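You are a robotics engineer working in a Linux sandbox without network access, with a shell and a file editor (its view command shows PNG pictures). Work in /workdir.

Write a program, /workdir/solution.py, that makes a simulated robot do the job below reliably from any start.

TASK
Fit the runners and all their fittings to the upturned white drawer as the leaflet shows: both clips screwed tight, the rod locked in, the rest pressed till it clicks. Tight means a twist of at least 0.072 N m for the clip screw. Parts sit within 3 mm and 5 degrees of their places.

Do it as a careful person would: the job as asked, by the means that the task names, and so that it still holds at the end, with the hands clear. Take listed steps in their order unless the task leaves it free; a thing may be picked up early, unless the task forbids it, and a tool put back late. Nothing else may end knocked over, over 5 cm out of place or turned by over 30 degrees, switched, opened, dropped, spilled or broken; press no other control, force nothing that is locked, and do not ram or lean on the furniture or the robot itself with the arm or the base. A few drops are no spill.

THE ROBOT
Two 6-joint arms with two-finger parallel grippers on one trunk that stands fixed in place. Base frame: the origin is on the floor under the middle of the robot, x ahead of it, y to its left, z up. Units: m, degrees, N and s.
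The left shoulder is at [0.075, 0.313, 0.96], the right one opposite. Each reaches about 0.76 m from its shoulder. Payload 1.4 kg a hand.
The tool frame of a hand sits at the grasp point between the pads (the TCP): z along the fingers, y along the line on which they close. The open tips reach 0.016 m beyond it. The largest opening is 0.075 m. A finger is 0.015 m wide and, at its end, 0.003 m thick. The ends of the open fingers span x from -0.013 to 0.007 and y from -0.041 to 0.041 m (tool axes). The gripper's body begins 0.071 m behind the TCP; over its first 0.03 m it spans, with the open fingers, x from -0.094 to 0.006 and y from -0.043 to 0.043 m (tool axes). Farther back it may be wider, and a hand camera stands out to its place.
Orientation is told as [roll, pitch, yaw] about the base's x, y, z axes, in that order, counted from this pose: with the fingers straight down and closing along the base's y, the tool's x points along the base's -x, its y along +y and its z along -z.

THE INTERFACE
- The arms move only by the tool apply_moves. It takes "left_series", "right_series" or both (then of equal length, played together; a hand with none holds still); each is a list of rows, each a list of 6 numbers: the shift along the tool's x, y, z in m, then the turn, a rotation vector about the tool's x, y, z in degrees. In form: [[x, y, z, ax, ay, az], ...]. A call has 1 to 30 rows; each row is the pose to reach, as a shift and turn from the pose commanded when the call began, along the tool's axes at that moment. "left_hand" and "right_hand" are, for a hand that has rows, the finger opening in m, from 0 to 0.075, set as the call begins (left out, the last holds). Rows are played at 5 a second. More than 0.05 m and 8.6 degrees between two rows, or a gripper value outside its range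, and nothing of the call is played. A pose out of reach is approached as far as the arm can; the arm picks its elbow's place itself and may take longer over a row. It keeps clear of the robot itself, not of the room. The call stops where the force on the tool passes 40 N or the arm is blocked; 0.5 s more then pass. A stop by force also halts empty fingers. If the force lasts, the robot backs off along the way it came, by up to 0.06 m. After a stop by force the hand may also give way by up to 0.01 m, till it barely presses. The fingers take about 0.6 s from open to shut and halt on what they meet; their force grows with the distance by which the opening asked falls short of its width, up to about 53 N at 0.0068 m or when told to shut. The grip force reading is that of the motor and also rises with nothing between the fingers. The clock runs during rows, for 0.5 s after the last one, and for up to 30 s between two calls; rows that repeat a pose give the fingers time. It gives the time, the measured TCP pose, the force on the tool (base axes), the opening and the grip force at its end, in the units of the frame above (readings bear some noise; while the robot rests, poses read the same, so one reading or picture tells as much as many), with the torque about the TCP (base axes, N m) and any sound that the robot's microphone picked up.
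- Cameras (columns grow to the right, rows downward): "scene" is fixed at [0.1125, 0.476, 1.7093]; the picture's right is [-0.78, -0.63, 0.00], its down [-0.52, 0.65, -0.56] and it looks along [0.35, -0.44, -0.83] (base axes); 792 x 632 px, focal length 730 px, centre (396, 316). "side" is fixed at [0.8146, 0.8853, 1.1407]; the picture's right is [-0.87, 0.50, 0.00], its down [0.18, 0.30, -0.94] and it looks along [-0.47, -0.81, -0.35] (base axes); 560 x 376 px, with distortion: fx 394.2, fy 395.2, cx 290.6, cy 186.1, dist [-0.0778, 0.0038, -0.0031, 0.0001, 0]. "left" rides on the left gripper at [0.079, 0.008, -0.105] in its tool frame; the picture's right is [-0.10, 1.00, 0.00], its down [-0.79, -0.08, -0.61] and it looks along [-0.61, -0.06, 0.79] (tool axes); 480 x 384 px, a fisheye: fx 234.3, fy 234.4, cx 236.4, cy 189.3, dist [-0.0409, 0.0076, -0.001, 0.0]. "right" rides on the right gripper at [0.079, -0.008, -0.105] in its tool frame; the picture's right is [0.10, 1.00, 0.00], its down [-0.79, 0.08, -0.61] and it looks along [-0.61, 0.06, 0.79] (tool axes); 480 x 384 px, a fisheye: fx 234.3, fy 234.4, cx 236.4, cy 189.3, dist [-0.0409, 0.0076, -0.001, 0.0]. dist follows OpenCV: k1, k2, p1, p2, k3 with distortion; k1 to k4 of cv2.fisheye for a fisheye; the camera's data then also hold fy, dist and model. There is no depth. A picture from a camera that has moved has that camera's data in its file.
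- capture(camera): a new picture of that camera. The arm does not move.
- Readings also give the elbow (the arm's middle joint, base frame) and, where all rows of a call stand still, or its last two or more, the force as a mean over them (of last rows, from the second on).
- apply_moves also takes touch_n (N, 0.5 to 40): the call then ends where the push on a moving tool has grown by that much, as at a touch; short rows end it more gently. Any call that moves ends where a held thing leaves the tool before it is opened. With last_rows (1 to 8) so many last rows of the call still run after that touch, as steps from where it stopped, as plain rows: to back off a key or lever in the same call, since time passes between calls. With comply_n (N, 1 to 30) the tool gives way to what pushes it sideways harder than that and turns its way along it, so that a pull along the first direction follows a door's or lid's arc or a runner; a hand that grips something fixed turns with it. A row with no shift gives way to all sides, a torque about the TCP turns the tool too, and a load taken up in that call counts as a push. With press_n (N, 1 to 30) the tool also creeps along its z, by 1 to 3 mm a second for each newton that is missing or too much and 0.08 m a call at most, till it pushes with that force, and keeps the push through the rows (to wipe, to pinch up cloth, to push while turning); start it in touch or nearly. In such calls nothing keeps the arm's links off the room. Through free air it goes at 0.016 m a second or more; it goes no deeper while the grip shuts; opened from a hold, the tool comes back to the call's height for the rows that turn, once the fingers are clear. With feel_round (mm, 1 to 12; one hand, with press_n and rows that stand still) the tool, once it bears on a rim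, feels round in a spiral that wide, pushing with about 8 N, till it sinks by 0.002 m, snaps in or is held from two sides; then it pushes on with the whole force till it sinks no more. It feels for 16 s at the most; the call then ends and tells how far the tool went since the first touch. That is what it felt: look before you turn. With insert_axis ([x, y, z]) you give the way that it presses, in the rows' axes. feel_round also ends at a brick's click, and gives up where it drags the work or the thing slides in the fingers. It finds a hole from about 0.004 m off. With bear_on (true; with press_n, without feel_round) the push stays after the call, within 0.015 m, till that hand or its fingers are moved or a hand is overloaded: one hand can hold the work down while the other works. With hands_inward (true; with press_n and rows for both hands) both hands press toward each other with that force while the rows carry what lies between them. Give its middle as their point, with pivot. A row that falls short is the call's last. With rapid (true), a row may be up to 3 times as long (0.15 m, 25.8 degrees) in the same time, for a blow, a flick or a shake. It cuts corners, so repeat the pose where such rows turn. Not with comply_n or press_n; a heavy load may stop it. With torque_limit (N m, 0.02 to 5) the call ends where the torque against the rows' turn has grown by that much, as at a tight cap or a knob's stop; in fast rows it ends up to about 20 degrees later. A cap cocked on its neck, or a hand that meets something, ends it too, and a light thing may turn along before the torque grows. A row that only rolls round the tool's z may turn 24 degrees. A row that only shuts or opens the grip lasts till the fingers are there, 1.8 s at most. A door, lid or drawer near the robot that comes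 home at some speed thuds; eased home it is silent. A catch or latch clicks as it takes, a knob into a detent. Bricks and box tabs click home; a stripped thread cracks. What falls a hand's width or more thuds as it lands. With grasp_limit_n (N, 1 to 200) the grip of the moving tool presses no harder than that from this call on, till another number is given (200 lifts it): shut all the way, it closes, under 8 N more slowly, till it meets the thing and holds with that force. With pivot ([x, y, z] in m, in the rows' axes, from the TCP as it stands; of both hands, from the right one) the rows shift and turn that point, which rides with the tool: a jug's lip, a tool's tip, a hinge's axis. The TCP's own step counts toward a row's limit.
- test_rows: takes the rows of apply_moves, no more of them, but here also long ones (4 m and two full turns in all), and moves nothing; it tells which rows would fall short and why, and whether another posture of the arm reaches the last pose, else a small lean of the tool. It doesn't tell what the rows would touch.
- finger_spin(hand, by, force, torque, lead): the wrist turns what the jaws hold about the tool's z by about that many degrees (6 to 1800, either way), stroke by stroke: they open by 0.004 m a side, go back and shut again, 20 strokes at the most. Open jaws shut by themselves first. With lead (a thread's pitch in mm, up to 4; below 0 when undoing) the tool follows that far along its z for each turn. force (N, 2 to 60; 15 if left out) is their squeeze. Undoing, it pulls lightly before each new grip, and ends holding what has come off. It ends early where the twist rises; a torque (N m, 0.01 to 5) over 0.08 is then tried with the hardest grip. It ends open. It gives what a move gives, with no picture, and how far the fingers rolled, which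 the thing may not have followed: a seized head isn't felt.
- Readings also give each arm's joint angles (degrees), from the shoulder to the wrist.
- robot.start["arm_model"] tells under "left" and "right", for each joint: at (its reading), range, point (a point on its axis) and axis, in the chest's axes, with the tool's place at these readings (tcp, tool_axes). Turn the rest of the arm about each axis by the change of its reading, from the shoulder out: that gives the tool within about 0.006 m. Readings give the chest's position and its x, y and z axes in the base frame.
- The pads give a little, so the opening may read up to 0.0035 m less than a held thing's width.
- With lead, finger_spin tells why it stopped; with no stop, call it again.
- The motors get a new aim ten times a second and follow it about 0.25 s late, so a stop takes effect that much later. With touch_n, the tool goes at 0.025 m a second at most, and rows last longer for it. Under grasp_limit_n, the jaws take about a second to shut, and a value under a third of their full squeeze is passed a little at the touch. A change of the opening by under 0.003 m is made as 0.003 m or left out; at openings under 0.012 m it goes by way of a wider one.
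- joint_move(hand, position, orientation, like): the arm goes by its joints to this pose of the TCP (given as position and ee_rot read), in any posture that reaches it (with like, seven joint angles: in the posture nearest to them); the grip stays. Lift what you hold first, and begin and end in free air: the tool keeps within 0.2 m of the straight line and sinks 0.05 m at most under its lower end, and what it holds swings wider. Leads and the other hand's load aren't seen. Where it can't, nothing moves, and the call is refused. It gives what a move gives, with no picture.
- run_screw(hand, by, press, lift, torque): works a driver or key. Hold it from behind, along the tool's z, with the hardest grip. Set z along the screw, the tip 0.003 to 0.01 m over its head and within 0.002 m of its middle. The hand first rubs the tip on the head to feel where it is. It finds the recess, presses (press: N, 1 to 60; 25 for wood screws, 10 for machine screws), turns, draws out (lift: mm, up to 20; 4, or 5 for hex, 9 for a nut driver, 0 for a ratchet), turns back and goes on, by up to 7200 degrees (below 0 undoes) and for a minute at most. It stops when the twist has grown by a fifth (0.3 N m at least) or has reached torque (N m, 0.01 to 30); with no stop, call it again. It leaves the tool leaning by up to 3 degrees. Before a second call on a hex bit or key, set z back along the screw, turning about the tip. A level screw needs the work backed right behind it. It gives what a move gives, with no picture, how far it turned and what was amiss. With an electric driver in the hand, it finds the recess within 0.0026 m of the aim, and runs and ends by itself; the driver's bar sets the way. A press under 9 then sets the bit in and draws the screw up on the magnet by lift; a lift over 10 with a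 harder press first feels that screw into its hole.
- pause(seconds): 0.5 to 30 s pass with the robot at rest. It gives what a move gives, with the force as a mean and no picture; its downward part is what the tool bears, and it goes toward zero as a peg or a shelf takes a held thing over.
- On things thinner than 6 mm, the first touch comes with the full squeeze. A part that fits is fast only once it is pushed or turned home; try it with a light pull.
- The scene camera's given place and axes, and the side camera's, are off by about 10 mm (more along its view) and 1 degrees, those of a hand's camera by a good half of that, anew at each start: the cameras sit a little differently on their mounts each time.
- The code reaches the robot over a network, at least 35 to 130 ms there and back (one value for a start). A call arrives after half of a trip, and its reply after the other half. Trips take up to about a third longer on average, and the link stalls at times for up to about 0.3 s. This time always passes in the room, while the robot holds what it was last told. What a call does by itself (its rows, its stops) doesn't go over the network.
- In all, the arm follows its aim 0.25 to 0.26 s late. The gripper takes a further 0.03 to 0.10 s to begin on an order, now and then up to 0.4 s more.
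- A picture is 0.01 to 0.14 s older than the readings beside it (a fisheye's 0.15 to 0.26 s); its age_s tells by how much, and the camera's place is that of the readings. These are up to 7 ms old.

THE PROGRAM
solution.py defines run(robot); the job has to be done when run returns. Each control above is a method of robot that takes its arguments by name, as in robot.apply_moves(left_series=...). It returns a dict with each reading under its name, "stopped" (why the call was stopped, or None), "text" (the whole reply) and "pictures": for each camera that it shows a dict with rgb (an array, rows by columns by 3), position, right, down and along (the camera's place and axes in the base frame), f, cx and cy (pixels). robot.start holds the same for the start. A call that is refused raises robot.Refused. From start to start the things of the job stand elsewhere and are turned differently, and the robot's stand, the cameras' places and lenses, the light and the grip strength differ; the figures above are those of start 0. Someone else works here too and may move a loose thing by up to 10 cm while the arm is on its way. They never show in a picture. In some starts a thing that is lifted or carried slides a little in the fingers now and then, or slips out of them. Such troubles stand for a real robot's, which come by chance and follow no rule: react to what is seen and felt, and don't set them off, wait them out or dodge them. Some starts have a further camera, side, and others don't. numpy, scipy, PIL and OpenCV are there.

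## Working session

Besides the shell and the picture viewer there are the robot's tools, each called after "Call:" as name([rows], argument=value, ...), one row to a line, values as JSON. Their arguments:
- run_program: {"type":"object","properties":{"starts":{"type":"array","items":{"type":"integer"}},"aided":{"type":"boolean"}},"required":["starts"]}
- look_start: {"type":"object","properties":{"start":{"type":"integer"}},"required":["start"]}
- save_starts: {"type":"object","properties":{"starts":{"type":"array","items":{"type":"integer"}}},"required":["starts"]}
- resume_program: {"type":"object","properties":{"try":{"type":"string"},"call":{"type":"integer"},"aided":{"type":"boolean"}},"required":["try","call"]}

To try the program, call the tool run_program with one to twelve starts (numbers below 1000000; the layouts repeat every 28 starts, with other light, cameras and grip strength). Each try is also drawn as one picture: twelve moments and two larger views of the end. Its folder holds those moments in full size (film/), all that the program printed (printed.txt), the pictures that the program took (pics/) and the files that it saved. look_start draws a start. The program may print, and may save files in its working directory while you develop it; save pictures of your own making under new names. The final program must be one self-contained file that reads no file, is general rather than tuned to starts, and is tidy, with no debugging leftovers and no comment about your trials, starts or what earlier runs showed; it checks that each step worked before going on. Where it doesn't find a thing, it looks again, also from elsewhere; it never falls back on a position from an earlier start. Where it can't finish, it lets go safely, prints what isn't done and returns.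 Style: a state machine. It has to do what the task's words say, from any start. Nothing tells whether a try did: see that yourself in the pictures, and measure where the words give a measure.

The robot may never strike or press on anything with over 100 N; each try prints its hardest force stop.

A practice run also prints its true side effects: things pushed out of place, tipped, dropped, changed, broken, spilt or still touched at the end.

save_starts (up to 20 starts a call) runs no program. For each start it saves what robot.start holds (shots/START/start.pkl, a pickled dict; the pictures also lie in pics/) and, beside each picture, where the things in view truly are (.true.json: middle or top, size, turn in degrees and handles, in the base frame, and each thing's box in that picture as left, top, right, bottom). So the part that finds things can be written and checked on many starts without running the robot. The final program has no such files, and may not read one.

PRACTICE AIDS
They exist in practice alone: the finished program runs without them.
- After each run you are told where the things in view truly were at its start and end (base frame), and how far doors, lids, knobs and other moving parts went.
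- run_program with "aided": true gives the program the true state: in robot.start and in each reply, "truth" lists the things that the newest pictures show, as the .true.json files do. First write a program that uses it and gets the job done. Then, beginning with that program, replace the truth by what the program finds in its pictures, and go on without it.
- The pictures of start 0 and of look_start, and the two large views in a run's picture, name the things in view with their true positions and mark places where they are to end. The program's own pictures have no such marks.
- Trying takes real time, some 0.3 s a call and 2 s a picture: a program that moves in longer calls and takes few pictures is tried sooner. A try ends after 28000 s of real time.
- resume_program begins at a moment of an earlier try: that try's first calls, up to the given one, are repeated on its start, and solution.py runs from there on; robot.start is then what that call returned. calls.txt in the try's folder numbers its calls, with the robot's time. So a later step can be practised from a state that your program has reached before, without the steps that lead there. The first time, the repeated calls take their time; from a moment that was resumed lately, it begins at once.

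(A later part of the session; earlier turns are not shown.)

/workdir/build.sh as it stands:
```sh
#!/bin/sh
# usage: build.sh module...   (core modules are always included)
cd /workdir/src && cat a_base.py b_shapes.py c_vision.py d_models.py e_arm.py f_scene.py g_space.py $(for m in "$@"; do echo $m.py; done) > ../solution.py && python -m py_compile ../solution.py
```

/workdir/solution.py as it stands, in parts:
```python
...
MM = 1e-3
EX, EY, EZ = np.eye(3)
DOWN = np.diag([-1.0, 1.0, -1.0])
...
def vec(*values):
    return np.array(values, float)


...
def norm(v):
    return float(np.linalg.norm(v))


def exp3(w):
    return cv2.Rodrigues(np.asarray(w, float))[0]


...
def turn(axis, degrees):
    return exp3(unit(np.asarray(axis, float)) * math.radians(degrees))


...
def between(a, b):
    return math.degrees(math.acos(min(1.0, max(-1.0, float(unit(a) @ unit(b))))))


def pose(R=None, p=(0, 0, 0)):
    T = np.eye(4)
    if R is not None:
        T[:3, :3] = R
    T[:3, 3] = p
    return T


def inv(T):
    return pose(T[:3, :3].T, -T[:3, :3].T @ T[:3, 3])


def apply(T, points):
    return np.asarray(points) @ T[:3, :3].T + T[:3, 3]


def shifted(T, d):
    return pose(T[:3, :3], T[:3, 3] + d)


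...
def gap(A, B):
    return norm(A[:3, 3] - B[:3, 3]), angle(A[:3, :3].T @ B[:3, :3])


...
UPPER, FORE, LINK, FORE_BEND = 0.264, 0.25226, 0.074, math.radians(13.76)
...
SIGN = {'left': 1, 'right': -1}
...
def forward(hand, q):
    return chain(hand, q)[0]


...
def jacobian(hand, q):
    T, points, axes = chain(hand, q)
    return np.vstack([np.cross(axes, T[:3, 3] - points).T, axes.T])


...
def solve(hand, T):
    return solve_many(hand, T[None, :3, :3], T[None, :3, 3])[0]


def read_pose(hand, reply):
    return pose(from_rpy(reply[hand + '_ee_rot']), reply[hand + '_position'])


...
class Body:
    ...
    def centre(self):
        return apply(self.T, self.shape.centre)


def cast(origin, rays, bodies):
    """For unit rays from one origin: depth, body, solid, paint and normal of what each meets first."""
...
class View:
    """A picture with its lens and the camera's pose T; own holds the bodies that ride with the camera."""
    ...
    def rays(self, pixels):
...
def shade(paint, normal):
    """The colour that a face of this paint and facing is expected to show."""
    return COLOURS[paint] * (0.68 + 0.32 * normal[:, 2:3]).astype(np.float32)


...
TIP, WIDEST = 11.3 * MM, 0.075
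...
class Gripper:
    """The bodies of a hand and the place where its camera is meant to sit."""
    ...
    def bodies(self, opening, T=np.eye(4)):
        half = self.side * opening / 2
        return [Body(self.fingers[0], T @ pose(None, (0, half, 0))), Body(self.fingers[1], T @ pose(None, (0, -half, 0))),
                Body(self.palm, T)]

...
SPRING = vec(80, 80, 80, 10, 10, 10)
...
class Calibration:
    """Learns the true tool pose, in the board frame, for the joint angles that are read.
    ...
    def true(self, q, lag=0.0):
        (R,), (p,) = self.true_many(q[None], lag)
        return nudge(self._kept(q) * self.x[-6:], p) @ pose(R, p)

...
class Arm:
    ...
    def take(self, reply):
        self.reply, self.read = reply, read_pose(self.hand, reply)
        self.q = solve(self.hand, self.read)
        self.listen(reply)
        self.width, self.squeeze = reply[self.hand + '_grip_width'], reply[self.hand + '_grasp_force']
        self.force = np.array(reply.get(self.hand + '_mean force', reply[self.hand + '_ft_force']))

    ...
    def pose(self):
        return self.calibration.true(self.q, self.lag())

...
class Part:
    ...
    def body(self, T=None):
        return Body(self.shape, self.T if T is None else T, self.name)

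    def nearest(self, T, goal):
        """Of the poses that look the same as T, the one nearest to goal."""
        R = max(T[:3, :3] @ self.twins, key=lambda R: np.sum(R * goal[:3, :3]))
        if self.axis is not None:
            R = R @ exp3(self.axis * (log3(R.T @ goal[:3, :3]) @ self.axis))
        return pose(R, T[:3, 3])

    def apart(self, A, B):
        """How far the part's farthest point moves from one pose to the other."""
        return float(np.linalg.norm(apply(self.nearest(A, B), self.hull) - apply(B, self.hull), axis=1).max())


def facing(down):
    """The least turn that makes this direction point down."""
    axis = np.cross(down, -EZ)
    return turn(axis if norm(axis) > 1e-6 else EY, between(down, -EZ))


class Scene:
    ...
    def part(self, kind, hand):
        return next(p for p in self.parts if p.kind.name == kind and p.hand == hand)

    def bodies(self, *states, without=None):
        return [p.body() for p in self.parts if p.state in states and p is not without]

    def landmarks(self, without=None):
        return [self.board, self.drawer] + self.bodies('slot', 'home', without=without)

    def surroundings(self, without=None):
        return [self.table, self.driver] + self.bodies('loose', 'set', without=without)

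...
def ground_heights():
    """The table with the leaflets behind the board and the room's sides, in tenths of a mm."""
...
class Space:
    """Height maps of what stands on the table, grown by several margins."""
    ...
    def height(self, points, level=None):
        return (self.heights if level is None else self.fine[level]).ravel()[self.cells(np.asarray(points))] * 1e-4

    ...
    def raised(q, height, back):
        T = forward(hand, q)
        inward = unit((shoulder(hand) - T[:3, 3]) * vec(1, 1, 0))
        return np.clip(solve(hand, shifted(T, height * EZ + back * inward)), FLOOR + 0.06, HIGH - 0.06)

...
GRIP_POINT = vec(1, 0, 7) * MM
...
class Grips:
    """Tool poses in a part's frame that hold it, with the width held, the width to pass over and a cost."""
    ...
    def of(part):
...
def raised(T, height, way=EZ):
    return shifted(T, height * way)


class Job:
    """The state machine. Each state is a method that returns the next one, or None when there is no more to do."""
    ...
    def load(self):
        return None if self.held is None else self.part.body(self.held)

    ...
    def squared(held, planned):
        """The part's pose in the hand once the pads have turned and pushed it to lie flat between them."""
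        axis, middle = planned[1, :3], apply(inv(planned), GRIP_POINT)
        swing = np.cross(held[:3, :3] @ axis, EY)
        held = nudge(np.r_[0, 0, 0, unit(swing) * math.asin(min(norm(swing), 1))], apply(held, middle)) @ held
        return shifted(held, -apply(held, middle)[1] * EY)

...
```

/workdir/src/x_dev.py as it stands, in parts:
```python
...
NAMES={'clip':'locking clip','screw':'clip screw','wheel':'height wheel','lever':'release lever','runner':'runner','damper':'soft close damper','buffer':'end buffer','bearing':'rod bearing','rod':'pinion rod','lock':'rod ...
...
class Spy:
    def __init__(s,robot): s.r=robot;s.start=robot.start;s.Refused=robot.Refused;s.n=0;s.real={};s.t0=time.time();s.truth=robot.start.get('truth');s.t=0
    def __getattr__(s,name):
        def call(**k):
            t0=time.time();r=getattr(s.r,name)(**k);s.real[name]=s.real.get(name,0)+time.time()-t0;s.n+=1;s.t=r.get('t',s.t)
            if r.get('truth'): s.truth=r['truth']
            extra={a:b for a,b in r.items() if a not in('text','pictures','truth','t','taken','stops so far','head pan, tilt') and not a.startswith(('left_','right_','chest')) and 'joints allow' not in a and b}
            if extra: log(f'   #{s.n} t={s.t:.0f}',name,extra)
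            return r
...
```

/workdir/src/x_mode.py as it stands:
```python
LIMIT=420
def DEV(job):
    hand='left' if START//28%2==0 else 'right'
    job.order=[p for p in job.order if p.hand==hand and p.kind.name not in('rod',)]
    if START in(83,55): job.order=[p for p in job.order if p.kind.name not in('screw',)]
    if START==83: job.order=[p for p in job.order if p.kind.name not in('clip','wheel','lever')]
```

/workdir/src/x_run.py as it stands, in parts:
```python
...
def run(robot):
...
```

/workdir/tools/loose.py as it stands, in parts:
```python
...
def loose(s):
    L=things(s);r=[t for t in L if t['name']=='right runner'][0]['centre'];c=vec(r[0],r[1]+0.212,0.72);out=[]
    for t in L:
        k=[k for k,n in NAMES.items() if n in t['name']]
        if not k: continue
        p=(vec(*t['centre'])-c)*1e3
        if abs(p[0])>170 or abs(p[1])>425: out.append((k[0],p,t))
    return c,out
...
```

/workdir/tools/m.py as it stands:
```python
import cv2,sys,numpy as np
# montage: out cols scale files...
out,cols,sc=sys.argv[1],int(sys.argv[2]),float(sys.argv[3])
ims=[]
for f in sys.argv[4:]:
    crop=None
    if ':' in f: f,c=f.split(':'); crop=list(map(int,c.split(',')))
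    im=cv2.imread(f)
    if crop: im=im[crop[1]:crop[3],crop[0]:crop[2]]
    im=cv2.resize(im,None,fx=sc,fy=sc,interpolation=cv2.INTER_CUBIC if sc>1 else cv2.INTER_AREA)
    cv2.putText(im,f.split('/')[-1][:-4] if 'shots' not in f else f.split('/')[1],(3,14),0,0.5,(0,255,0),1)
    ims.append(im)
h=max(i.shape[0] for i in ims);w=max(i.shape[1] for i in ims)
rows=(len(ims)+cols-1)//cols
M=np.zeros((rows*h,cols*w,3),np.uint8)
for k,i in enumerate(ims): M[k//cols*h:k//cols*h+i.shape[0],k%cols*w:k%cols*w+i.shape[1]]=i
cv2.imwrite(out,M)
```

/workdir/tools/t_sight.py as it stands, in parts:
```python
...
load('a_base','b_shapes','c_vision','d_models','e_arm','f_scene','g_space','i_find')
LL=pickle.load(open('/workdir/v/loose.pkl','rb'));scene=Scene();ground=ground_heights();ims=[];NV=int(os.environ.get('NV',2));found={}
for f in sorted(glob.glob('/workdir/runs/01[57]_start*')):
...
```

Call:
run_program(starts=[66,53,83,55], aided=true)

```text
start 66: the program ran to its end; ended at 30 s after 20 calls; force stops 0; side effects: none; picture: runs/017_start66/film.png
truly, at the start (base frame, m): left locking clip middle [0.338, 0.22, 0.741], turned -90.0 degrees; right locking clip middle [0.338, -0.35, 0.741], turned -90.0 degrees; pinion rod middle [0.453, 0.33, 0.756], turned 0.0 degrees; clip screw middle [0.318, 0.28, 0.739], turned -90.0 degrees; release lever middle [0.422, 0.22, 0.743], turned -90.0 degrees; height wheel middle [0.373, 0.28, 0.739], turned -90.0 degrees; left runner middle [0.453, 0.147, 0.754], turned -90.0 degrees; end buffer middle [0.428, 0.28, 0.741], turned -90.0 degrees; soft close damper middle [0.519, 0.21, 0.743], turned -90.0 degrees; white rod bearing middle [0.493, 0.265, 0.746], turned -90.0 degrees; rod lock middle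 [0.496, 0.379, 0.727], turned -1.0 degrees; clip screw middle [0.318, -0.41, 0.739], turned -90.0 degrees; release lever middle [0.422, -0.35, 0.743], turned -90.0 degrees; height wheel middle [0.265, -0.209, 0.731], turned -72.0 degrees; right runner middle [0.453, -0.277, 0.754], turned -90.0 degrees; end buffer middle [0.388, -0.51, 0.728], turned 17.0 degrees
truly, at the end (base frame, m): left locking clip middle [0.338, 0.22, 0.741], turned -90.0 degrees; right locking clip middle [0.338, -0.35, 0.741], turned -90.0 degrees; pinion rod middle [0.453, 0.33, 0.756], turned 0.0 degrees; clip screw middle [0.318, 0.28, 0.739], turned -90.0 degrees; release lever middle [0.422, 0.22, 0.743], turned -90.0 degrees; height wheel middle [0.373, 0.28, 0.739], turned -90.0 degrees; left runner middle [0.453, 0.147, 0.754], turned -90.0 degrees; end buffer middle [0.428, 0.28, 0.741], turned -90.0 degrees; soft close damper middle [0.519, 0.21, 0.743], turned -90.0 degrees; white rod bearing middle [0.493, 0.265, 0.746], turned -90.0 degrees; rod lock middle [0.496, 0.379, 0.727], turned -1.0 degrees; release lever middle [0.422, -0.35, 0.743], turned -90.0 degrees; height wheel middle [0.265, -0.209, 0.731], turned -72.0 degrees; right runner middle [0.453, -0.277, 0.754], turned -90.0 degrees; end buffer middle [0.388, -0.51, 0.728], turned 17.0 degrees; soft close damper middle [0.518, -0.34, 0.743], turned -90.0 degrees
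left: ['left clip', 'left screw', 'left lever', 'left wheel', 'left runner', 'left damper', 'left buffer', 'left bearing', 'left lock'] troubles 25 sim 30 calls 20 real 27 cpu 4 apply_move

start 53: the program ran to its end; ended at 32 s after 20 calls; force stops 0; side effects: none; picture: runs/017_start53/film.png
truly, at the start (base frame, m): left locking clip middle [0.338, 0.32, 0.741], turned -90.0 degrees; right locking clip middle [0.338, -0.25, 0.741], turned -90.0 degrees; pinion rod middle [0.453, 0.43, 0.756], turned 0.0 degrees; clip screw middle [0.318, 0.38, 0.739], turned -90.0 degrees; release lever middle [0.422, 0.32, 0.743], turned -90.0 degrees; height wheel middle [0.373, 0.38, 0.739], turned -90.0 degrees; left runner middle [0.453, 0.247, 0.754], turned -90.0 degrees; end buffer middle [0.375, 0.476, 0.728], turned 89.0 degrees; soft close damper middle [0.519, 0.31, 0.743], turned -90.0 degrees; white rod bearing middle [0.539, 0.487, 0.731], turned 98.0 degrees; rod lock middle [0.558, 0.365, 0.74], turned -90.0 degrees; clip screw middle [0.318, -0.31, 0.739], turned -90.0 degrees; release lever middle [0.422, -0.25, 0.743], turned -90.0 degrees; height wheel middle [0.269, -0.297, 0.729], turned 82.0 degrees; right runner middle [0.453, -0.177, 0.754], turned -90.0 degrees; end buffer middle [0.428, -0.31, 0.741], turned -90.0 degrees
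truly, at the end (base frame, m): left locking clip middle [0.338, 0.32, 0.741], turned -90.0 degrees; right locking clip middle [0.338, -0.25, 0.741], turned -90.0 degrees; pinion rod middle [0.453, 0.43, 0.756], turned 0.0 degrees; clip screw middle [0.318, 0.38, 0.739], turned -90.0 degrees; release lever middle [0.422, 0.32, 0.743], turned -90.0 degrees; height wheel middle [0.373, 0.38, 0.739], turned -90.0 degrees; left runner middle [0.453, 0.247, 0.754], turned -90.0 degrees; end buffer middle [0.375, 0.476, 0.728], turned 89.0 degrees; soft close damper middle [0.519, 0.31, 0.743], turned -90.0 degrees; white rod bearing middle [0.539, 0.487, 0.731], turned 98.0 degrees; rod lock middle [0.558, 0.365, 0.74], turned -90.0 degrees; clip screw middle [0.318, -0.31, 0.739], turned -90.0 degrees; release lever middle [0.422, -0.25, 0.743], turned -90.0 degrees; height wheel middle [0.269, -0.297, 0.729], turned 82.0 degrees; right runner middle [0.453, -0.177, 0.754], turned -90.0 degrees; end buffer middle [0.428, -0.31, 0.741], turned -90.0 degrees
left: ['right clip', 'right screw', 'right lever', 'right wheel', 'right runner', 'right damper', 'right buffer', 'right bearing', 'right lock'] troubles 25 sim 32 calls 20 real 28 cpu 4 apply_move

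start 83: the program ran to its end; ended at 30 s after 20 calls; force stops 0; side effects: none; picture: runs/017_start83/film.png
truly, at the start (base frame, m): left locking clip middle [0.288, 0.32, 0.741], turned -90.0 degrees; right locking clip middle [0.288, -0.25, 0.741], turned -90.0 degrees; pinion rod middle [0.403, 0.43, 0.756], turned 0.0 degrees; clip screw middle [0.268, 0.38, 0.739], turned -90.0 degrees; release lever middle [0.372, 0.32, 0.743], turned -90.0 degrees; height wheel middle [0.323, 0.38, 0.739], turned -90.0 degrees; left runner middle [0.403, 0.247, 0.754], turned -90.0 degrees; end buffer middle [0.378, 0.38, 0.741], turned -90.0 degrees; soft close damper middle [0.469, 0.31, 0.743], turned -90.0 degrees; white rod bearing middle [0.24, 0.48, 0.731], turned -172.0 degrees; rod lock middle [0.508, 0.365, 0.74], turned -90.0 degrees; clip screw middle [0.268, -0.31, 0.739], turned -90.0 degrees; release lever middle [0.387, -0.406, 0.727], turned -122.0 degrees; height wheel middle [0.593, -0.185, 0.731], turned -90.0 degrees; right runner middle [0.403, -0.177, 0.754], turned -90.0 degrees; end buffer middle [0.213, -0.222, 0.728], turned -9.0 degrees
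truly, at the end (base frame, m): left locking clip middle [0.288, 0.32, 0.741], turned -90.0 degrees; right locking clip middle [0.288, -0.25, 0.741], turned -90.0 degrees; pinion rod middle [0.403, 0.43, 0.756], turned 0.0 degrees; clip screw middle [0.268, 0.38, 0.739], turned -90.0 degrees; release lever middle [0.372, 0.32, 0.743], turned -90.0 degrees; height wheel middle [0.323, 0.38, 0.739], turned -90.0 degrees; left runner middle [0.403, 0.247, 0.754], turned -90.0 degrees; end buffer middle [0.378, 0.38, 0.741], turned -90.0 degrees; soft close damper middle [0.469, 0.31, 0.743], turned -90.0 degrees; white rod bearing middle [0.24, 0.48, 0.731], turned -172.0 degrees; rod lock middle [0.508, 0.365, 0.74], turned -90.0 degrees; clip screw middle [0.268, -0.31, 0.739], turned -90.0 degrees; release lever middle [0.387, -0.406, 0.727], turned -122.0 degrees; height wheel middle [0.593, -0.185, 0.731], turned -90.0 degrees; right runner middle [0.403, -0.177, 0.754], turned -90.0 degrees; end buffer middle [0.213, -0.222, 0.728], turned -9.0 degrees
left: ['left runner', 'left damper', 'left buffer', 'left bearing', 'left lock'] troubles 25 sim 30 calls 20 real 27 cpu 4 apply_move

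start 55: the program ran to its end; ended at 31 s after 20 calls; force stops 0; side effects: none; picture: runs/017_start55/film.png
truly, at the start (base frame, m): left locking clip middle [0.288, 0.32, 0.741], turned -90.0 degrees; right locking clip middle [0.288, -0.25, 0.741], turned -90.0 degrees; pinion rod middle [0.403, 0.43, 0.756], turned 0.0 degrees; clip screw middle [0.268, 0.38, 0.739], turned -90.0 degrees; release lever middle [0.372, 0.32, 0.743], turned -90.0 degrees; height wheel middle [0.323, 0.38, 0.739], turned -90.0 degrees; left runner middle [0.403, 0.247, 0.754], turned -90.0 degrees; end buffer middle [0.378, 0.38, 0.741], turned -90.0 degrees; soft close damper middle [0.469, 0.31, 0.743], turned -90.0 degrees; white rod bearing middle [0.24, 0.48, 0.731], turned -172.0 degrees; rod lock middle [0.508, 0.365, 0.74], turned -90.0 degrees; clip screw middle [0.268, -0.31, 0.739], turned -90.0 degrees; release lever middle [0.387, -0.406, 0.727], turned -122.0 degrees; height wheel middle [0.593, -0.185, 0.731], turned -90.0 degrees; right runner middle [0.403, -0.177, 0.754], turned -90.0 degrees; end buffer middle [0.213, -0.222, 0.728], turned -9.0 degrees
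truly, at the end (base frame, m): left locking clip middle [0.288, 0.32, 0.741], turned -90.0 degrees; right locking clip middle [0.288, -0.25, 0.741], turned -90.0 degrees; pinion rod middle [0.403, 0.43, 0.756], turned 0.0 degrees; clip screw middle [0.268, 0.38, 0.739], turned -90.0 degrees; release lever middle [0.372, 0.32, 0.743], turned -90.0 degrees; height wheel middle [0.323, 0.38, 0.739], turned -90.0 degrees; left runner middle [0.403, 0.247, 0.754], turned -90.0 degrees; end buffer middle [0.378, 0.38, 0.741], turned -90.0 degrees; soft close damper middle [0.469, 0.31, 0.743], turned -90.0 degrees; white rod bearing middle [0.24, 0.48, 0.731], turned -172.0 degrees; rod lock middle [0.508, 0.365, 0.74], turned -90.0 degrees; clip screw middle [0.268, -0.31, 0.739], turned -90.0 degrees; release lever middle [0.387, -0.406, 0.727], turned -122.0 degrees; height wheel middle [0.593, -0.185, 0.731], turned -90.0 degrees; right runner middle [0.403, -0.177, 0.754], turned -90.0 degrees; end buffer middle [0.213, -0.222, 0.728], turned -9.0 degrees
left: ['right clip', 'right lever', 'right wheel', 'right runner', 'right damper', 'right buffer', 'right bearing', 'right lock'] troubles 25 sim 31 calls 20 real 26 cpu 4 apply_move
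```

```bash
cd /workdir; cut -c1-160 runs/017_start66/log.txt | head -34
```

```text
    0 board [457.0 -77.0 720.0]
    0 go 1 0
    6 TROUBLE survey TypeError("unsupported operand type(s) for +: 'function' and 'int'") Traceback (most recent call last):
  File "solution.py", line 2436, in run
    try: state=state()
               ~~~~~^^
  File "solution.py", line 1963, in survey
    views = [self.look()] + self.tour(SURVEY)
             ~~~~~~~~~^^
  File "solution.py", line 1911, in look
    note_view(self, view, expected)
    ~~~~~~~~~^^^^^^^^^^^^^^^^^^^^^^
  File "solution.py", line 2416, in note_view
    SPY.pics=getattr(SPY,'pics',0)+1
             ~~~~~~~~~~~~~~~~~~~~~^~
TypeError: unsupported operand type(s) for +: 'function' and 'int'

   12 TROUBLE survey TypeError("unsupported operand type(s) for +: 'function' and 'int'") Traceback (most recent call last):
  File "solution.py", line 2436, in run
    try: state=state()
               ~~~~~^^
  File "solution.py", line 1963, in survey
    views = [self.look()] + self.tour(SURVEY)
             ~~~~~~~~~^^
  File "solution.py", line 1911, in look
    note_view(self, view, expected)
    ~~~~~~~~~^^^^^^^^^^^^^^^^^^^^^^
  File "solution.py", line 2416, in note_view
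    SPY.pics=getattr(SPY,'pics',0)+1
             ~~~~~~~~~~~~~~~~~~~~~^~
TypeError: unsupported operand type(s) for +: 'function' and 'int'

   18 TROUBLE survey TypeError("unsupported operand type(s) for +: 'function' and 'int'") Traceback (most recent call last):
  File "solution.py", line 2436, in run
```

```bash
cd /workdir; sed -i "s/SPY.pics=getattr(SPY,'pics',0)+1/SPY.pics+=1/" src/x_run.py; sed -i "s/s.n=0;s.real={}/s.n=0;s.pics=0;s.real={}/" src/x_dev.py
cat > tools/fake.py <<'E'
"""Dry run of solution.py on a crude kinematic stand-in.  usage: fake.py start"""
import sys,os,pickle,json,time
START=int(sys.argv[1]);d=f'/workdir/fake/f_start{START}';os.makedirs(d,exist_ok=True);os.chdir(d)
exec(compile(open('/workdir/solution.py').read(),'solution.py','exec'))
class Fake:
    class Refused(Exception): pass
    def __init__(s):
        rng=s.rng=np.random.default_rng(START);c,L=pickle.load(open('/workdir/v/loose.pkl','rb'))[START%28]
        s.board=pose(None,c);s.scene=sc=Scene();s.ground=ground_heights();s.t=0;s.spin={h:0 for h in SIGN}
        L=list(L)
        for k in('bearing','lock'):
            if rng.random()<0.45: L.append((k,vec(190,-rng.uniform(80,400),0) if rng.random()<0.5 else vec(rng.uniform(-150,150),-445,0),dict(tilt=90 if k=='bearing' else 0)))
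        for k,q,t in L:
            p=sc.part(k,'left' if q[1]>0 else 'right');p.state='lost';sp=Space(s.ground,sc.landmarks()+sc.surroundings()[1:])
            rests=[r for r in p.rests if r[1]>8];down=min(rests,key=lambda r:abs(between(r[0],-EZ)-t['tilt'])+rng.uniform(0,3))[0]
            R=turn(EZ,rng.uniform(0,360) if k!='runner' else 90)@facing(down);T=pose(R,q*MM*vec(1,1,0)-R@p.shape.centre*vec(1,1,0)-EZ*(R[2]@p.hull.T).min())
            out=EX*np.sign(q[0]) if abs(q[1])<432 else EY*np.sign(q[1])
            for i in range(40):
                P=apply(T,p.shape.points)
                if (P[:,2]-sp.height(P,0)).min()>-0.001: break
                T=shifted(T,out*MM)
            p.T,p.state=T,'loose'
        s.cal={h:Calibration(h,s.board) for h in SIGN};s.G={h:Gripper(h) for h in SIGN}
        for c in s.cal.values(): c.x[6:12]=rng.normal(size=6)*np.radians([.3,.5,.5,2,1,1])
        s.cmd={h:pose(DOWN,(0.25,0.46*SIGN[h],0.993)) for h in SIGN};s.q={h:solve(h,s.cmd[h]) for h in SIGN};s.w={h:0.075 for h in SIGN};s.held={h:None for h in SIGN};s.f=0
        s.start=s.reply();s.start['pictures']={h:s.picture(h) for h in SIGN};s.start['pictures']['scene']=s.picture('scene');s.start['truth']=s.truth()
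    def truth(s):
        return [dict(name=(p.hand+' ')*(p.kind.name=='runner')+NAMES[p.kind.name],centre=p.body().centre()*vec(1,1,1)+s.board[:3,3]+0*EZ,yaw=0,tilt=round(between(p.T[:3,2],EZ))) for p in s.scene.parts]
    def tool(s,h): return s.cal[h].true(s.q[h])
    def reply(s,**more):
        r=dict(stopped=None,t=s.t,text='',**more)
        for h in SIGN:
            T=forward(h,s.q[h]);r[h+'_position']=T[:3,3];r[h+'_ee_rot']=Rotation.from_matrix(T[:3,:3]@DOWN.T).as_euler('xyz',degrees=True)
            r[h+'_ft_force']=[0,0,s.f];r[h+'_moment']=[0,0,0.06+0.13*(s.spin[h]>2200)];r[h+'_grip_width']=s.w[h];r[h+'_grasp_force']=0
        return r
    def picture(s,h):
        if h=='scene':
            P=dict(f=730,cx=396,cy=316,rgb=np.zeros((632,792,3)));ax=np.array([[-.78,-.63,0],[-.52,.65,-.56],[.35,-.44,-.83]]).T;told_T=pose(Rotation.from_matrix(ax).as_matrix(),(.1125,.476,1.7093));T=inv(s.board)@told_T
        else:
            P=dict(f=234.3,fy=234.4,cx=236.4,cy=189.3,dist=[-.0409,.0076,-.001,0],model='fisheye',rgb=np.zeros((384,480,3)));told_T=forward(h,s.q[h])@s.G[h].camera;T=s.tool(h)@s.G[h].camera
        P.update(position=told_T[:3,3],right=told_T[:3,0],down=told_T[:3,1],along=told_T[:3,2]);v=View(P);v.T=T
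        y,x=np.mgrid[:v.height,:v.width].reshape(2,-1);sc=s.scene
        B=[sc.table,sc.board,sc.drawer,sc.driver]+[p.body() for p in sc.parts]+([] if h=='scene' else s.G[h].bodies(s.w[h],s.tool(h)))
        _,_,_,paint,n=cast(T[:3,3],v.rays(np.c_[x,y]),B);im=(shade(paint,n)*(1+0.08*n[:,:1]+0.04*n[:,1:2])).reshape(v.height,v.width,3).astype(np.float32)
        P['rgb']=np.clip(cv2.GaussianBlur(im,(0,0),0.8)+s.rng.normal(size=im.shape)*1.5,0,255).astype(np.uint8);return P
    def capture(s,camera):
        s.t+=2;return dict(pictures={camera:s.picture(camera)},truth=s.truth())
    def sunk(s,h,q,sp):
        p,H=s.held[h];T=s.cal[h].true(q)@H
        for home in(p.seat,p.slot):
            N=p.nearest(home,T)
            if norm(apply(T,p.pegs)[:2]-apply(N,p.pegs)[:2])<0.0012+0.002*(p.kind.name=='rod') and gap(N,T)[1]<9: return N[2,3]+(p.kind.stands if home is p.seat and s.spin[h]==0 else 0)-T[2,3],T,home is p.seat
        P=apply(T,p.hull);return (sp.height(P)-P[:,2]).max(),T,False
    def apply_moves(s,**k):
        heard=None
        for h in SIGN:
            rows=k.get(h+'_series')
            if not rows: continue
            assert len(rows)<=30;lim=3 if k.get('rapid') else 1;prev=np.eye(4)
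            for r in rows:
                S=pose(exp3(np.radians(r[3:])),r[:3]);a,b=gap(prev,S);prev=S
                if a>0.05*lim or b>8.6*lim: raise s.Refused('row')
            o=k.get(h+'_hand');T=s.tool(h)
            if o is not None and s.held[h] and o>s.w[h]:
                p,H=s.held[h];s.held[h]=None;N=p.nearest(p.seat,p.T)
                if p.apart(p.T,N)<0.007: p.T,p.state=raised(N,p.kind.stands*(s.spin[h]<2200)),'home'
                else:
                    down=min((d for d0,m in p.rests if m>8 for d in p.twins@d0),key=lambda d:between(p.T[:3,:3]@d,-EZ));R=facing(p.T[:3,:3]@down)@p.T[:3,:3];c=apply(p.T,p.weight);p.state='lost'
                    z=Space(s.ground,s.scene.landmarks()).height(c);p.T,p.state=pose(R,(c-R@p.weight)*vec(1,1,0)+EZ*(z-(R[2]@p.hull.T).min())),'loose'
            if o is not None and not s.held[h]:
                if o<0.002:
                    for p in s.scene.parts:
                        H=inv(T)@p.T;P=apply(H,np.vstack([p.shape.points,p.shape.V]));near=(P[:,2]<TIP)&(P[:,0]<0.0065)&(P[:,0]>-0.004+P[:,2]-TIP)&(np.abs(P[:,1])<s.w[h]/2+0.002)
                        c=apply(H,p.weight)
                        if near.sum()>1 or norm(c-GRIP_POINT)<0.02 or p.kind.name in('runner','clip') and norm(c-GRIP_POINT)<0.04:
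                            if p.grips is None: p.grips=Grips.of(p)
                            g=p.grips;best=max(((np.sum(g.R*(tw.T@inv(H)[:3,:3]),(1,2))-200*np.linalg.norm(g.p-tw.T@inv(H)[:3,3],axis=1),tw) for tw in p.twins),key=lambda x:x[0].max());i=best[0].argmax()
                            H=Job.squared(H@pose(best[1]),inv(pose(g.R[i],g.p[i])));s.held[h]=(p,H);p.state='held';o=g.width[i]-0.001;break
                s.w[h]=o
            before=s.tool(h);s.cmd[h]=s.cmd[h]@prev;s.q[h]=qc=solve(h,s.cmd[h]);s.t+=0.2*len(rows)+0.6;s.f=0
            if qc[2]<FORE_BEND+0.2: print('OUT OF REACH at',s.t)
            if s.held[h]:
                p,H=s.held[h];p.state='held';sp=Space(s.ground,s.scene.landmarks()+s.scene.surroundings()[1:])
                for i in range(4):
                    pen,T,seat=s.sunk(h,s.q[h],sp)
                    if pen<=0 and s.f==0: break
                    w=jacobian(h,s.q[h]).T@np.r_[EZ,np.cross(apply(T,p.pegs)-s.tool(h)[:3,3],EZ)];s.f=max(s.f+pen/(w@(w/SPRING)),0);s.q[h]=qc+s.f*w/SPRING
                p.T=s.tool(h)@H
                if seat and s.f>12 and p.kind.name not in('clip','screw') and not getattr(p,'snapped',0): heard='snap';p.snapped=1
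                if p.kind.name=='screw' and k.get('rapid'): s.spin[h]+=200
        return s.reply(heard=heard,truth=s.truth())
F=Fake();_tb=true_board;true_board=lambda r:F.board
run(F);print(START,[(p.name,p.state) for p in F.scene.parts if p.state not in('home',)])
E
sed -i 's/LIMIT=420/LIMIT=9000/' src/x_mode.py; echo "LIMIT=9000
def DEV(job): pass" > src/x_all.py; sh build.sh i_find h_grasp j_job x_dev x_run x_all; export OMP_NUM_THREADS=1; time timeout 500 python tools/fake.py 25; grep -v "view\|go \|reach" fake/f_start25/log.txt | cut -c1-170 | head -70
```

```text
left: ['right screw', 'left screw', 'left lever', 'right lever', 'right runner', 'left runner', 'right lock', 'left lock'] troubles 0 sim 7391 calls 2917 real 491 cpu 493 app
25 [('left clip', 'loose'), ('right clip', 'loose'), ('left screw', 'loose'), ('right screw', 'loose'), ('left lever', 'loose'), ('right lever', 'loose'), ('left runner', 'loose'), ('right runner', 'loose'), ('left damper', 'slot'), ('right damper', 'slot'), ('left buffer', 'loose'), ('right buffer', 'slot'), ('left bearing', 'loose'), ('right bearing', 'loose'), ('rod', 'loose'), ('left lock', 'loose'), ('right lock', 'loose')]
    0 board [453.0 34.9 720.0]
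   26 missing (right wheel right bearing right lock)
   35 sighting ((right wheel 0.87) (right bearing 0.4)) 0.04 tilt 41/41 ERR[-0.3 0.1 0.1]
   41 sighting ((right wheel 0.86) (right bearing 0.38)) 0.09 tilt 41/41 ERR[-0.1 0.0 0.0]
   41 spot [-185.4 -332.3 7.0] -4.9 right wheel
   52 sighting ((right bearing 0.95)) 0.1 tilt 90/90 ERR[0.1 0.1 -0.0]
   52 spot [190.9 -143.6 7.0] -3 right bearing
   61 sighting ((right lock 0.94)) 0.14 tilt 0/0 ERR[-0.0 -0.0 -0.1]
   61 spot [216.0 -141.1 7.0] -2.8 right lock
   92 missing (left buffer left bearing)
  103 sighting ((left buffer 0.94) (left bearing 0.19)) 0.2 tilt 91/90 ERR[-0.0 0.1 0.0]
  103 spot [-78.0 443.9 7.0] -4.9 left buffer
  112 sighting ((left bearing 0.92)) 0.15 tilt 90/90 ERR[-0.0 0.1 -0.0]
  112 spot [84.5 455.1 7.0] -3 left bearing
  112 == left clip slot 0 #48 [-115.0 285.0 21.0] tilt 0
  112 take 0.2 w52 o66 lean0f cz0.0 tip [-3.2 0.0 1.7] c [0.0 1.0 0.0] 
  117 cover 5272 5237
  117 hover 0.88 True [-0.0 0.0 0.1 0.1 0.0 0.1] tilt 0/0 ERR[-0.0 0.0 0.1]
  126 shut 0.051 0.052 0
  126 held 0.87 0.87 168 [0.0 0.0 0.0 0.0 0.1 -0.0] tilt 0/0 ERR[-0.0 0.1 0.0]
  130 leave (True lean0f cz0.0 [-88.0 72.0 85.0] tilt 0)
  133 held 0.87 0.87 169 [-0.0 0.0 0.0 -0.0 -0.0 -0.0] tilt 0/0 ERR[-0.0 -0.1 0.1]
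  140 held 0.85 0.85 130 [0.0 0.0 -0.0 -0.0 0.0 -0.0] tilt 0/0 ERR[-0.1 -0.1 0.1]
  145 peck [0.0 0.0 0.0] [-0.2 0.9 0.2 0.3 0.1 0.0] TRUE([-88.1 73.0 88.0] 0 0)
  148 push 10 [1.7 -3.3 7.2 -0.9 -0.4 0.1] [0.0 0.0 12.8] () TRUE([-86.1 69.2 94.4] 0 1)
  155 check 0.88 [0.1 -0.2 -0.2 -0.2 0.1 -0.2] () TRUE([-88.0 72.0 88.0] 0 0)
  155 == right clip slot 0 #64 [-115.0 -285.0 21.0] tilt 0
  160 take 0.2 w52 o66 lean0f cz0.0 tip [-3.2 0.0 1.7] c [0.0 1.0 0.0] 
  162 cover 5273 5247
  162 hover 0.9 True [-0.1 -0.0 0.1 0.0 0.0 -0.0] tilt 0/0 ERR[-0.1 -0.0 0.1]
  171 shut 0.051 0.052 0
  171 held 0.87 0.87 170 [-0.1 -0.0 0.1 -0.0 0.1 -0.0] tilt 0/0 ERR[0.0 -0.0 -0.0]
  175 leave (True lean0f cz-0.0 [-88.0 -72.0 85.0] tilt 0)
  178 held 0.87 0.87 169 [-0.1 0.0 0.1 -0.0 -0.1 -0.0] tilt 0/0 ERR[0.1 -0.0 -0.1]
  185 held 0.84 0.84 135 [-0.1 0.0 0.0 0.0 0.1 -0.0] tilt 0/0 ERR[0.2 -0.0 -0.2]
  190 peck [0.0 0.0 0.0] [-0.4 -1.3 0.0 -0.4 0.1 0.0] TRUE([-88.5 -73.4 88.1] 0 0)
  193 push 10 [2.2 4.8 7.2 1.3 -0.5 -0.1] [0.0 0.0 12.1] () TRUE([-85.7 -67.6 94.6] 0 1)
  200 check 0.89 [-0.0 -0.1 0.1 -0.2 -0.1 -0.2] () TRUE([-88.0 -72.0 88.0] 0 0)
  200 == right screw slot 0 #81 [-135.0 -345.0 19.0] tilt 0
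  200 take 1.8 w9 o23 lean10c cz0.0 tip [1.7 0.0 -1.1] c [0.0 1.0 0.0] 
  205 cover 184 179
  205 hover 0.78 True [-0.1 0.1 -0.0 0.0 -0.0 0.0] tilt 0/0 ERR[-0.1 0.1 -0.0]
  213 shut 0.007869 0.008869 0
  213 held 0.61 0.61 27 [-0.1 0.0 0.0 -0.0 0.1 0.0] tilt 0/0 ERR[-0.0 0.2 0.0]
  218 leave (True lean10c cz-0.0 [-100.0 -72.0 97.0] tilt 0)
  221 held 0.75 0.75 38 [-0.0 -0.1 0.1 0.1 -0.0 -0.0] tilt 0/0 ERR[0.1 -0.1 -0.2]
  230 peck [0.0 0.0 0.0] [-3.2 -3.3 9.9 -0.9 0.8 -0.0] TRUE([-103.4 -75.3 100.1] 0 1)
  238 check 0.02 [0.1 0.0 0.3 -0.0 0.1 0.0] () TRUE([-88.7 -60.4 100.5] 0 82)
  238 == right screw lost 1 #95 [-135.1 -344.9 19.0] tilt 0
  247 sighting ((right screw 0)) 0 False
  371 == right screw lost 5 #154 [-135.1 -344.9 19.0] tilt 0
  497 == right screw lost 9 #208 [-135.1 -344.9 19.0] tilt 0
  622 == right screw lost 13 #262 [-135.1 -344.9 19.0] tilt 0
  622 GIVE UP right screw
  622 == left screw slot 0 #262 [-135.0 345.0 19.0] tilt 0
  622 take 1.8 w9 o23 lean10c cz0.0 tip [1.7 0.0 -1.1] c [0.0 1.0 0.0] 
  629 cover 186 183
  629 hover 0.77 True [0.0 -0.0 0.0 0.0 -0.0 0.0] tilt 0/0 ERR[0.0 -0.0 0.0]
  637 shut 0.007869 0.008869 0
  637 held 0.65 0.65 26 [0.1 0.0 0.0 -0.0 0.1 0.0] tilt 0/0 ERR[-0.1 0.0 0.0]
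  642 leave (True lean10c cz-0.0 [-100.0 72.0 97.0] tilt 0)
  645 held 0.72 0.72 35 [-0.0 0.1 0.1 -0.1 -0.3 0.0] tilt 0/0 ERR[-0.1 0.1 -0.0]
  654 peck [0.0 0.0 0.0] [1.5 -1.1 18.3 -0.3 -0.4 -0.0] TRUE([-98.5 70.9 108.0] 0 0)
  654 held 0.78 0.78 34 [-0.1 0.0 0.0 0.0 -0.4 0.0] tilt 1/0 ERR[0.1 0.1 -0.0]
  662 peck [0.0 0.0 0.0] [-3.1 2.1 11.0 0.5 0.8 0.0] TRUE([-103.2 74.0 101.2] 0 1)
  670 check 0.02 [0.1 -0.0 0.2 0.0 0.1 -0.0] () TRUE([-86.3 61.7 100.5] 0 82)
  670 == left screw lost 1 #279 [-135.0 345.0 19.0] tilt 0
  679 sighting ((left screw 0)) 0 False
  799 == left screw lost 5 #338 [-135.0 345.0 19.0] tilt 0
  925 == left screw lost 9 #392 [-135.0 345.0 19.0] tilt 0
real	8m12.614s
user	8m8.975s
sys	0m4.268s
```

```bash
cd /workdir && wc -l src/*.py && cat build.sh
```

```text
   208 src/a_base.py
   143 src/b_shapes.py
   242 src/c_vision.py
   155 src/d_models.py
   193 src/e_arm.py
   161 src/f_scene.py
   200 src/g_space.py
   303 src/h_grasp.py
   228 src/i_find.py
   531 src/j_job.py
     2 src/x_all.py
    29 src/x_dev.py
    42 src/x_fric.py
    19 src/x_fric2.py
    68 src/x_ins.py
     6 src/x_mode.py
    12 src/x_probe.py
    47 src/x_run.py
    31 src/x_simple.py
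    27 src/x_survey.py
    12 src/x_survey2.py
    18 src/x_survey3.py
  2677 total
#!/bin/sh
# usage: build.sh module...   (core modules are always included)
cd /workdir/src && cat a_base.py b_shapes.py c_vision.py d_models.py e_arm.py f_scene.py g_space.py $(for m in "$@"; do echo $m.py; done) > ../solution.py && python -m py_compile ../solution.py
```

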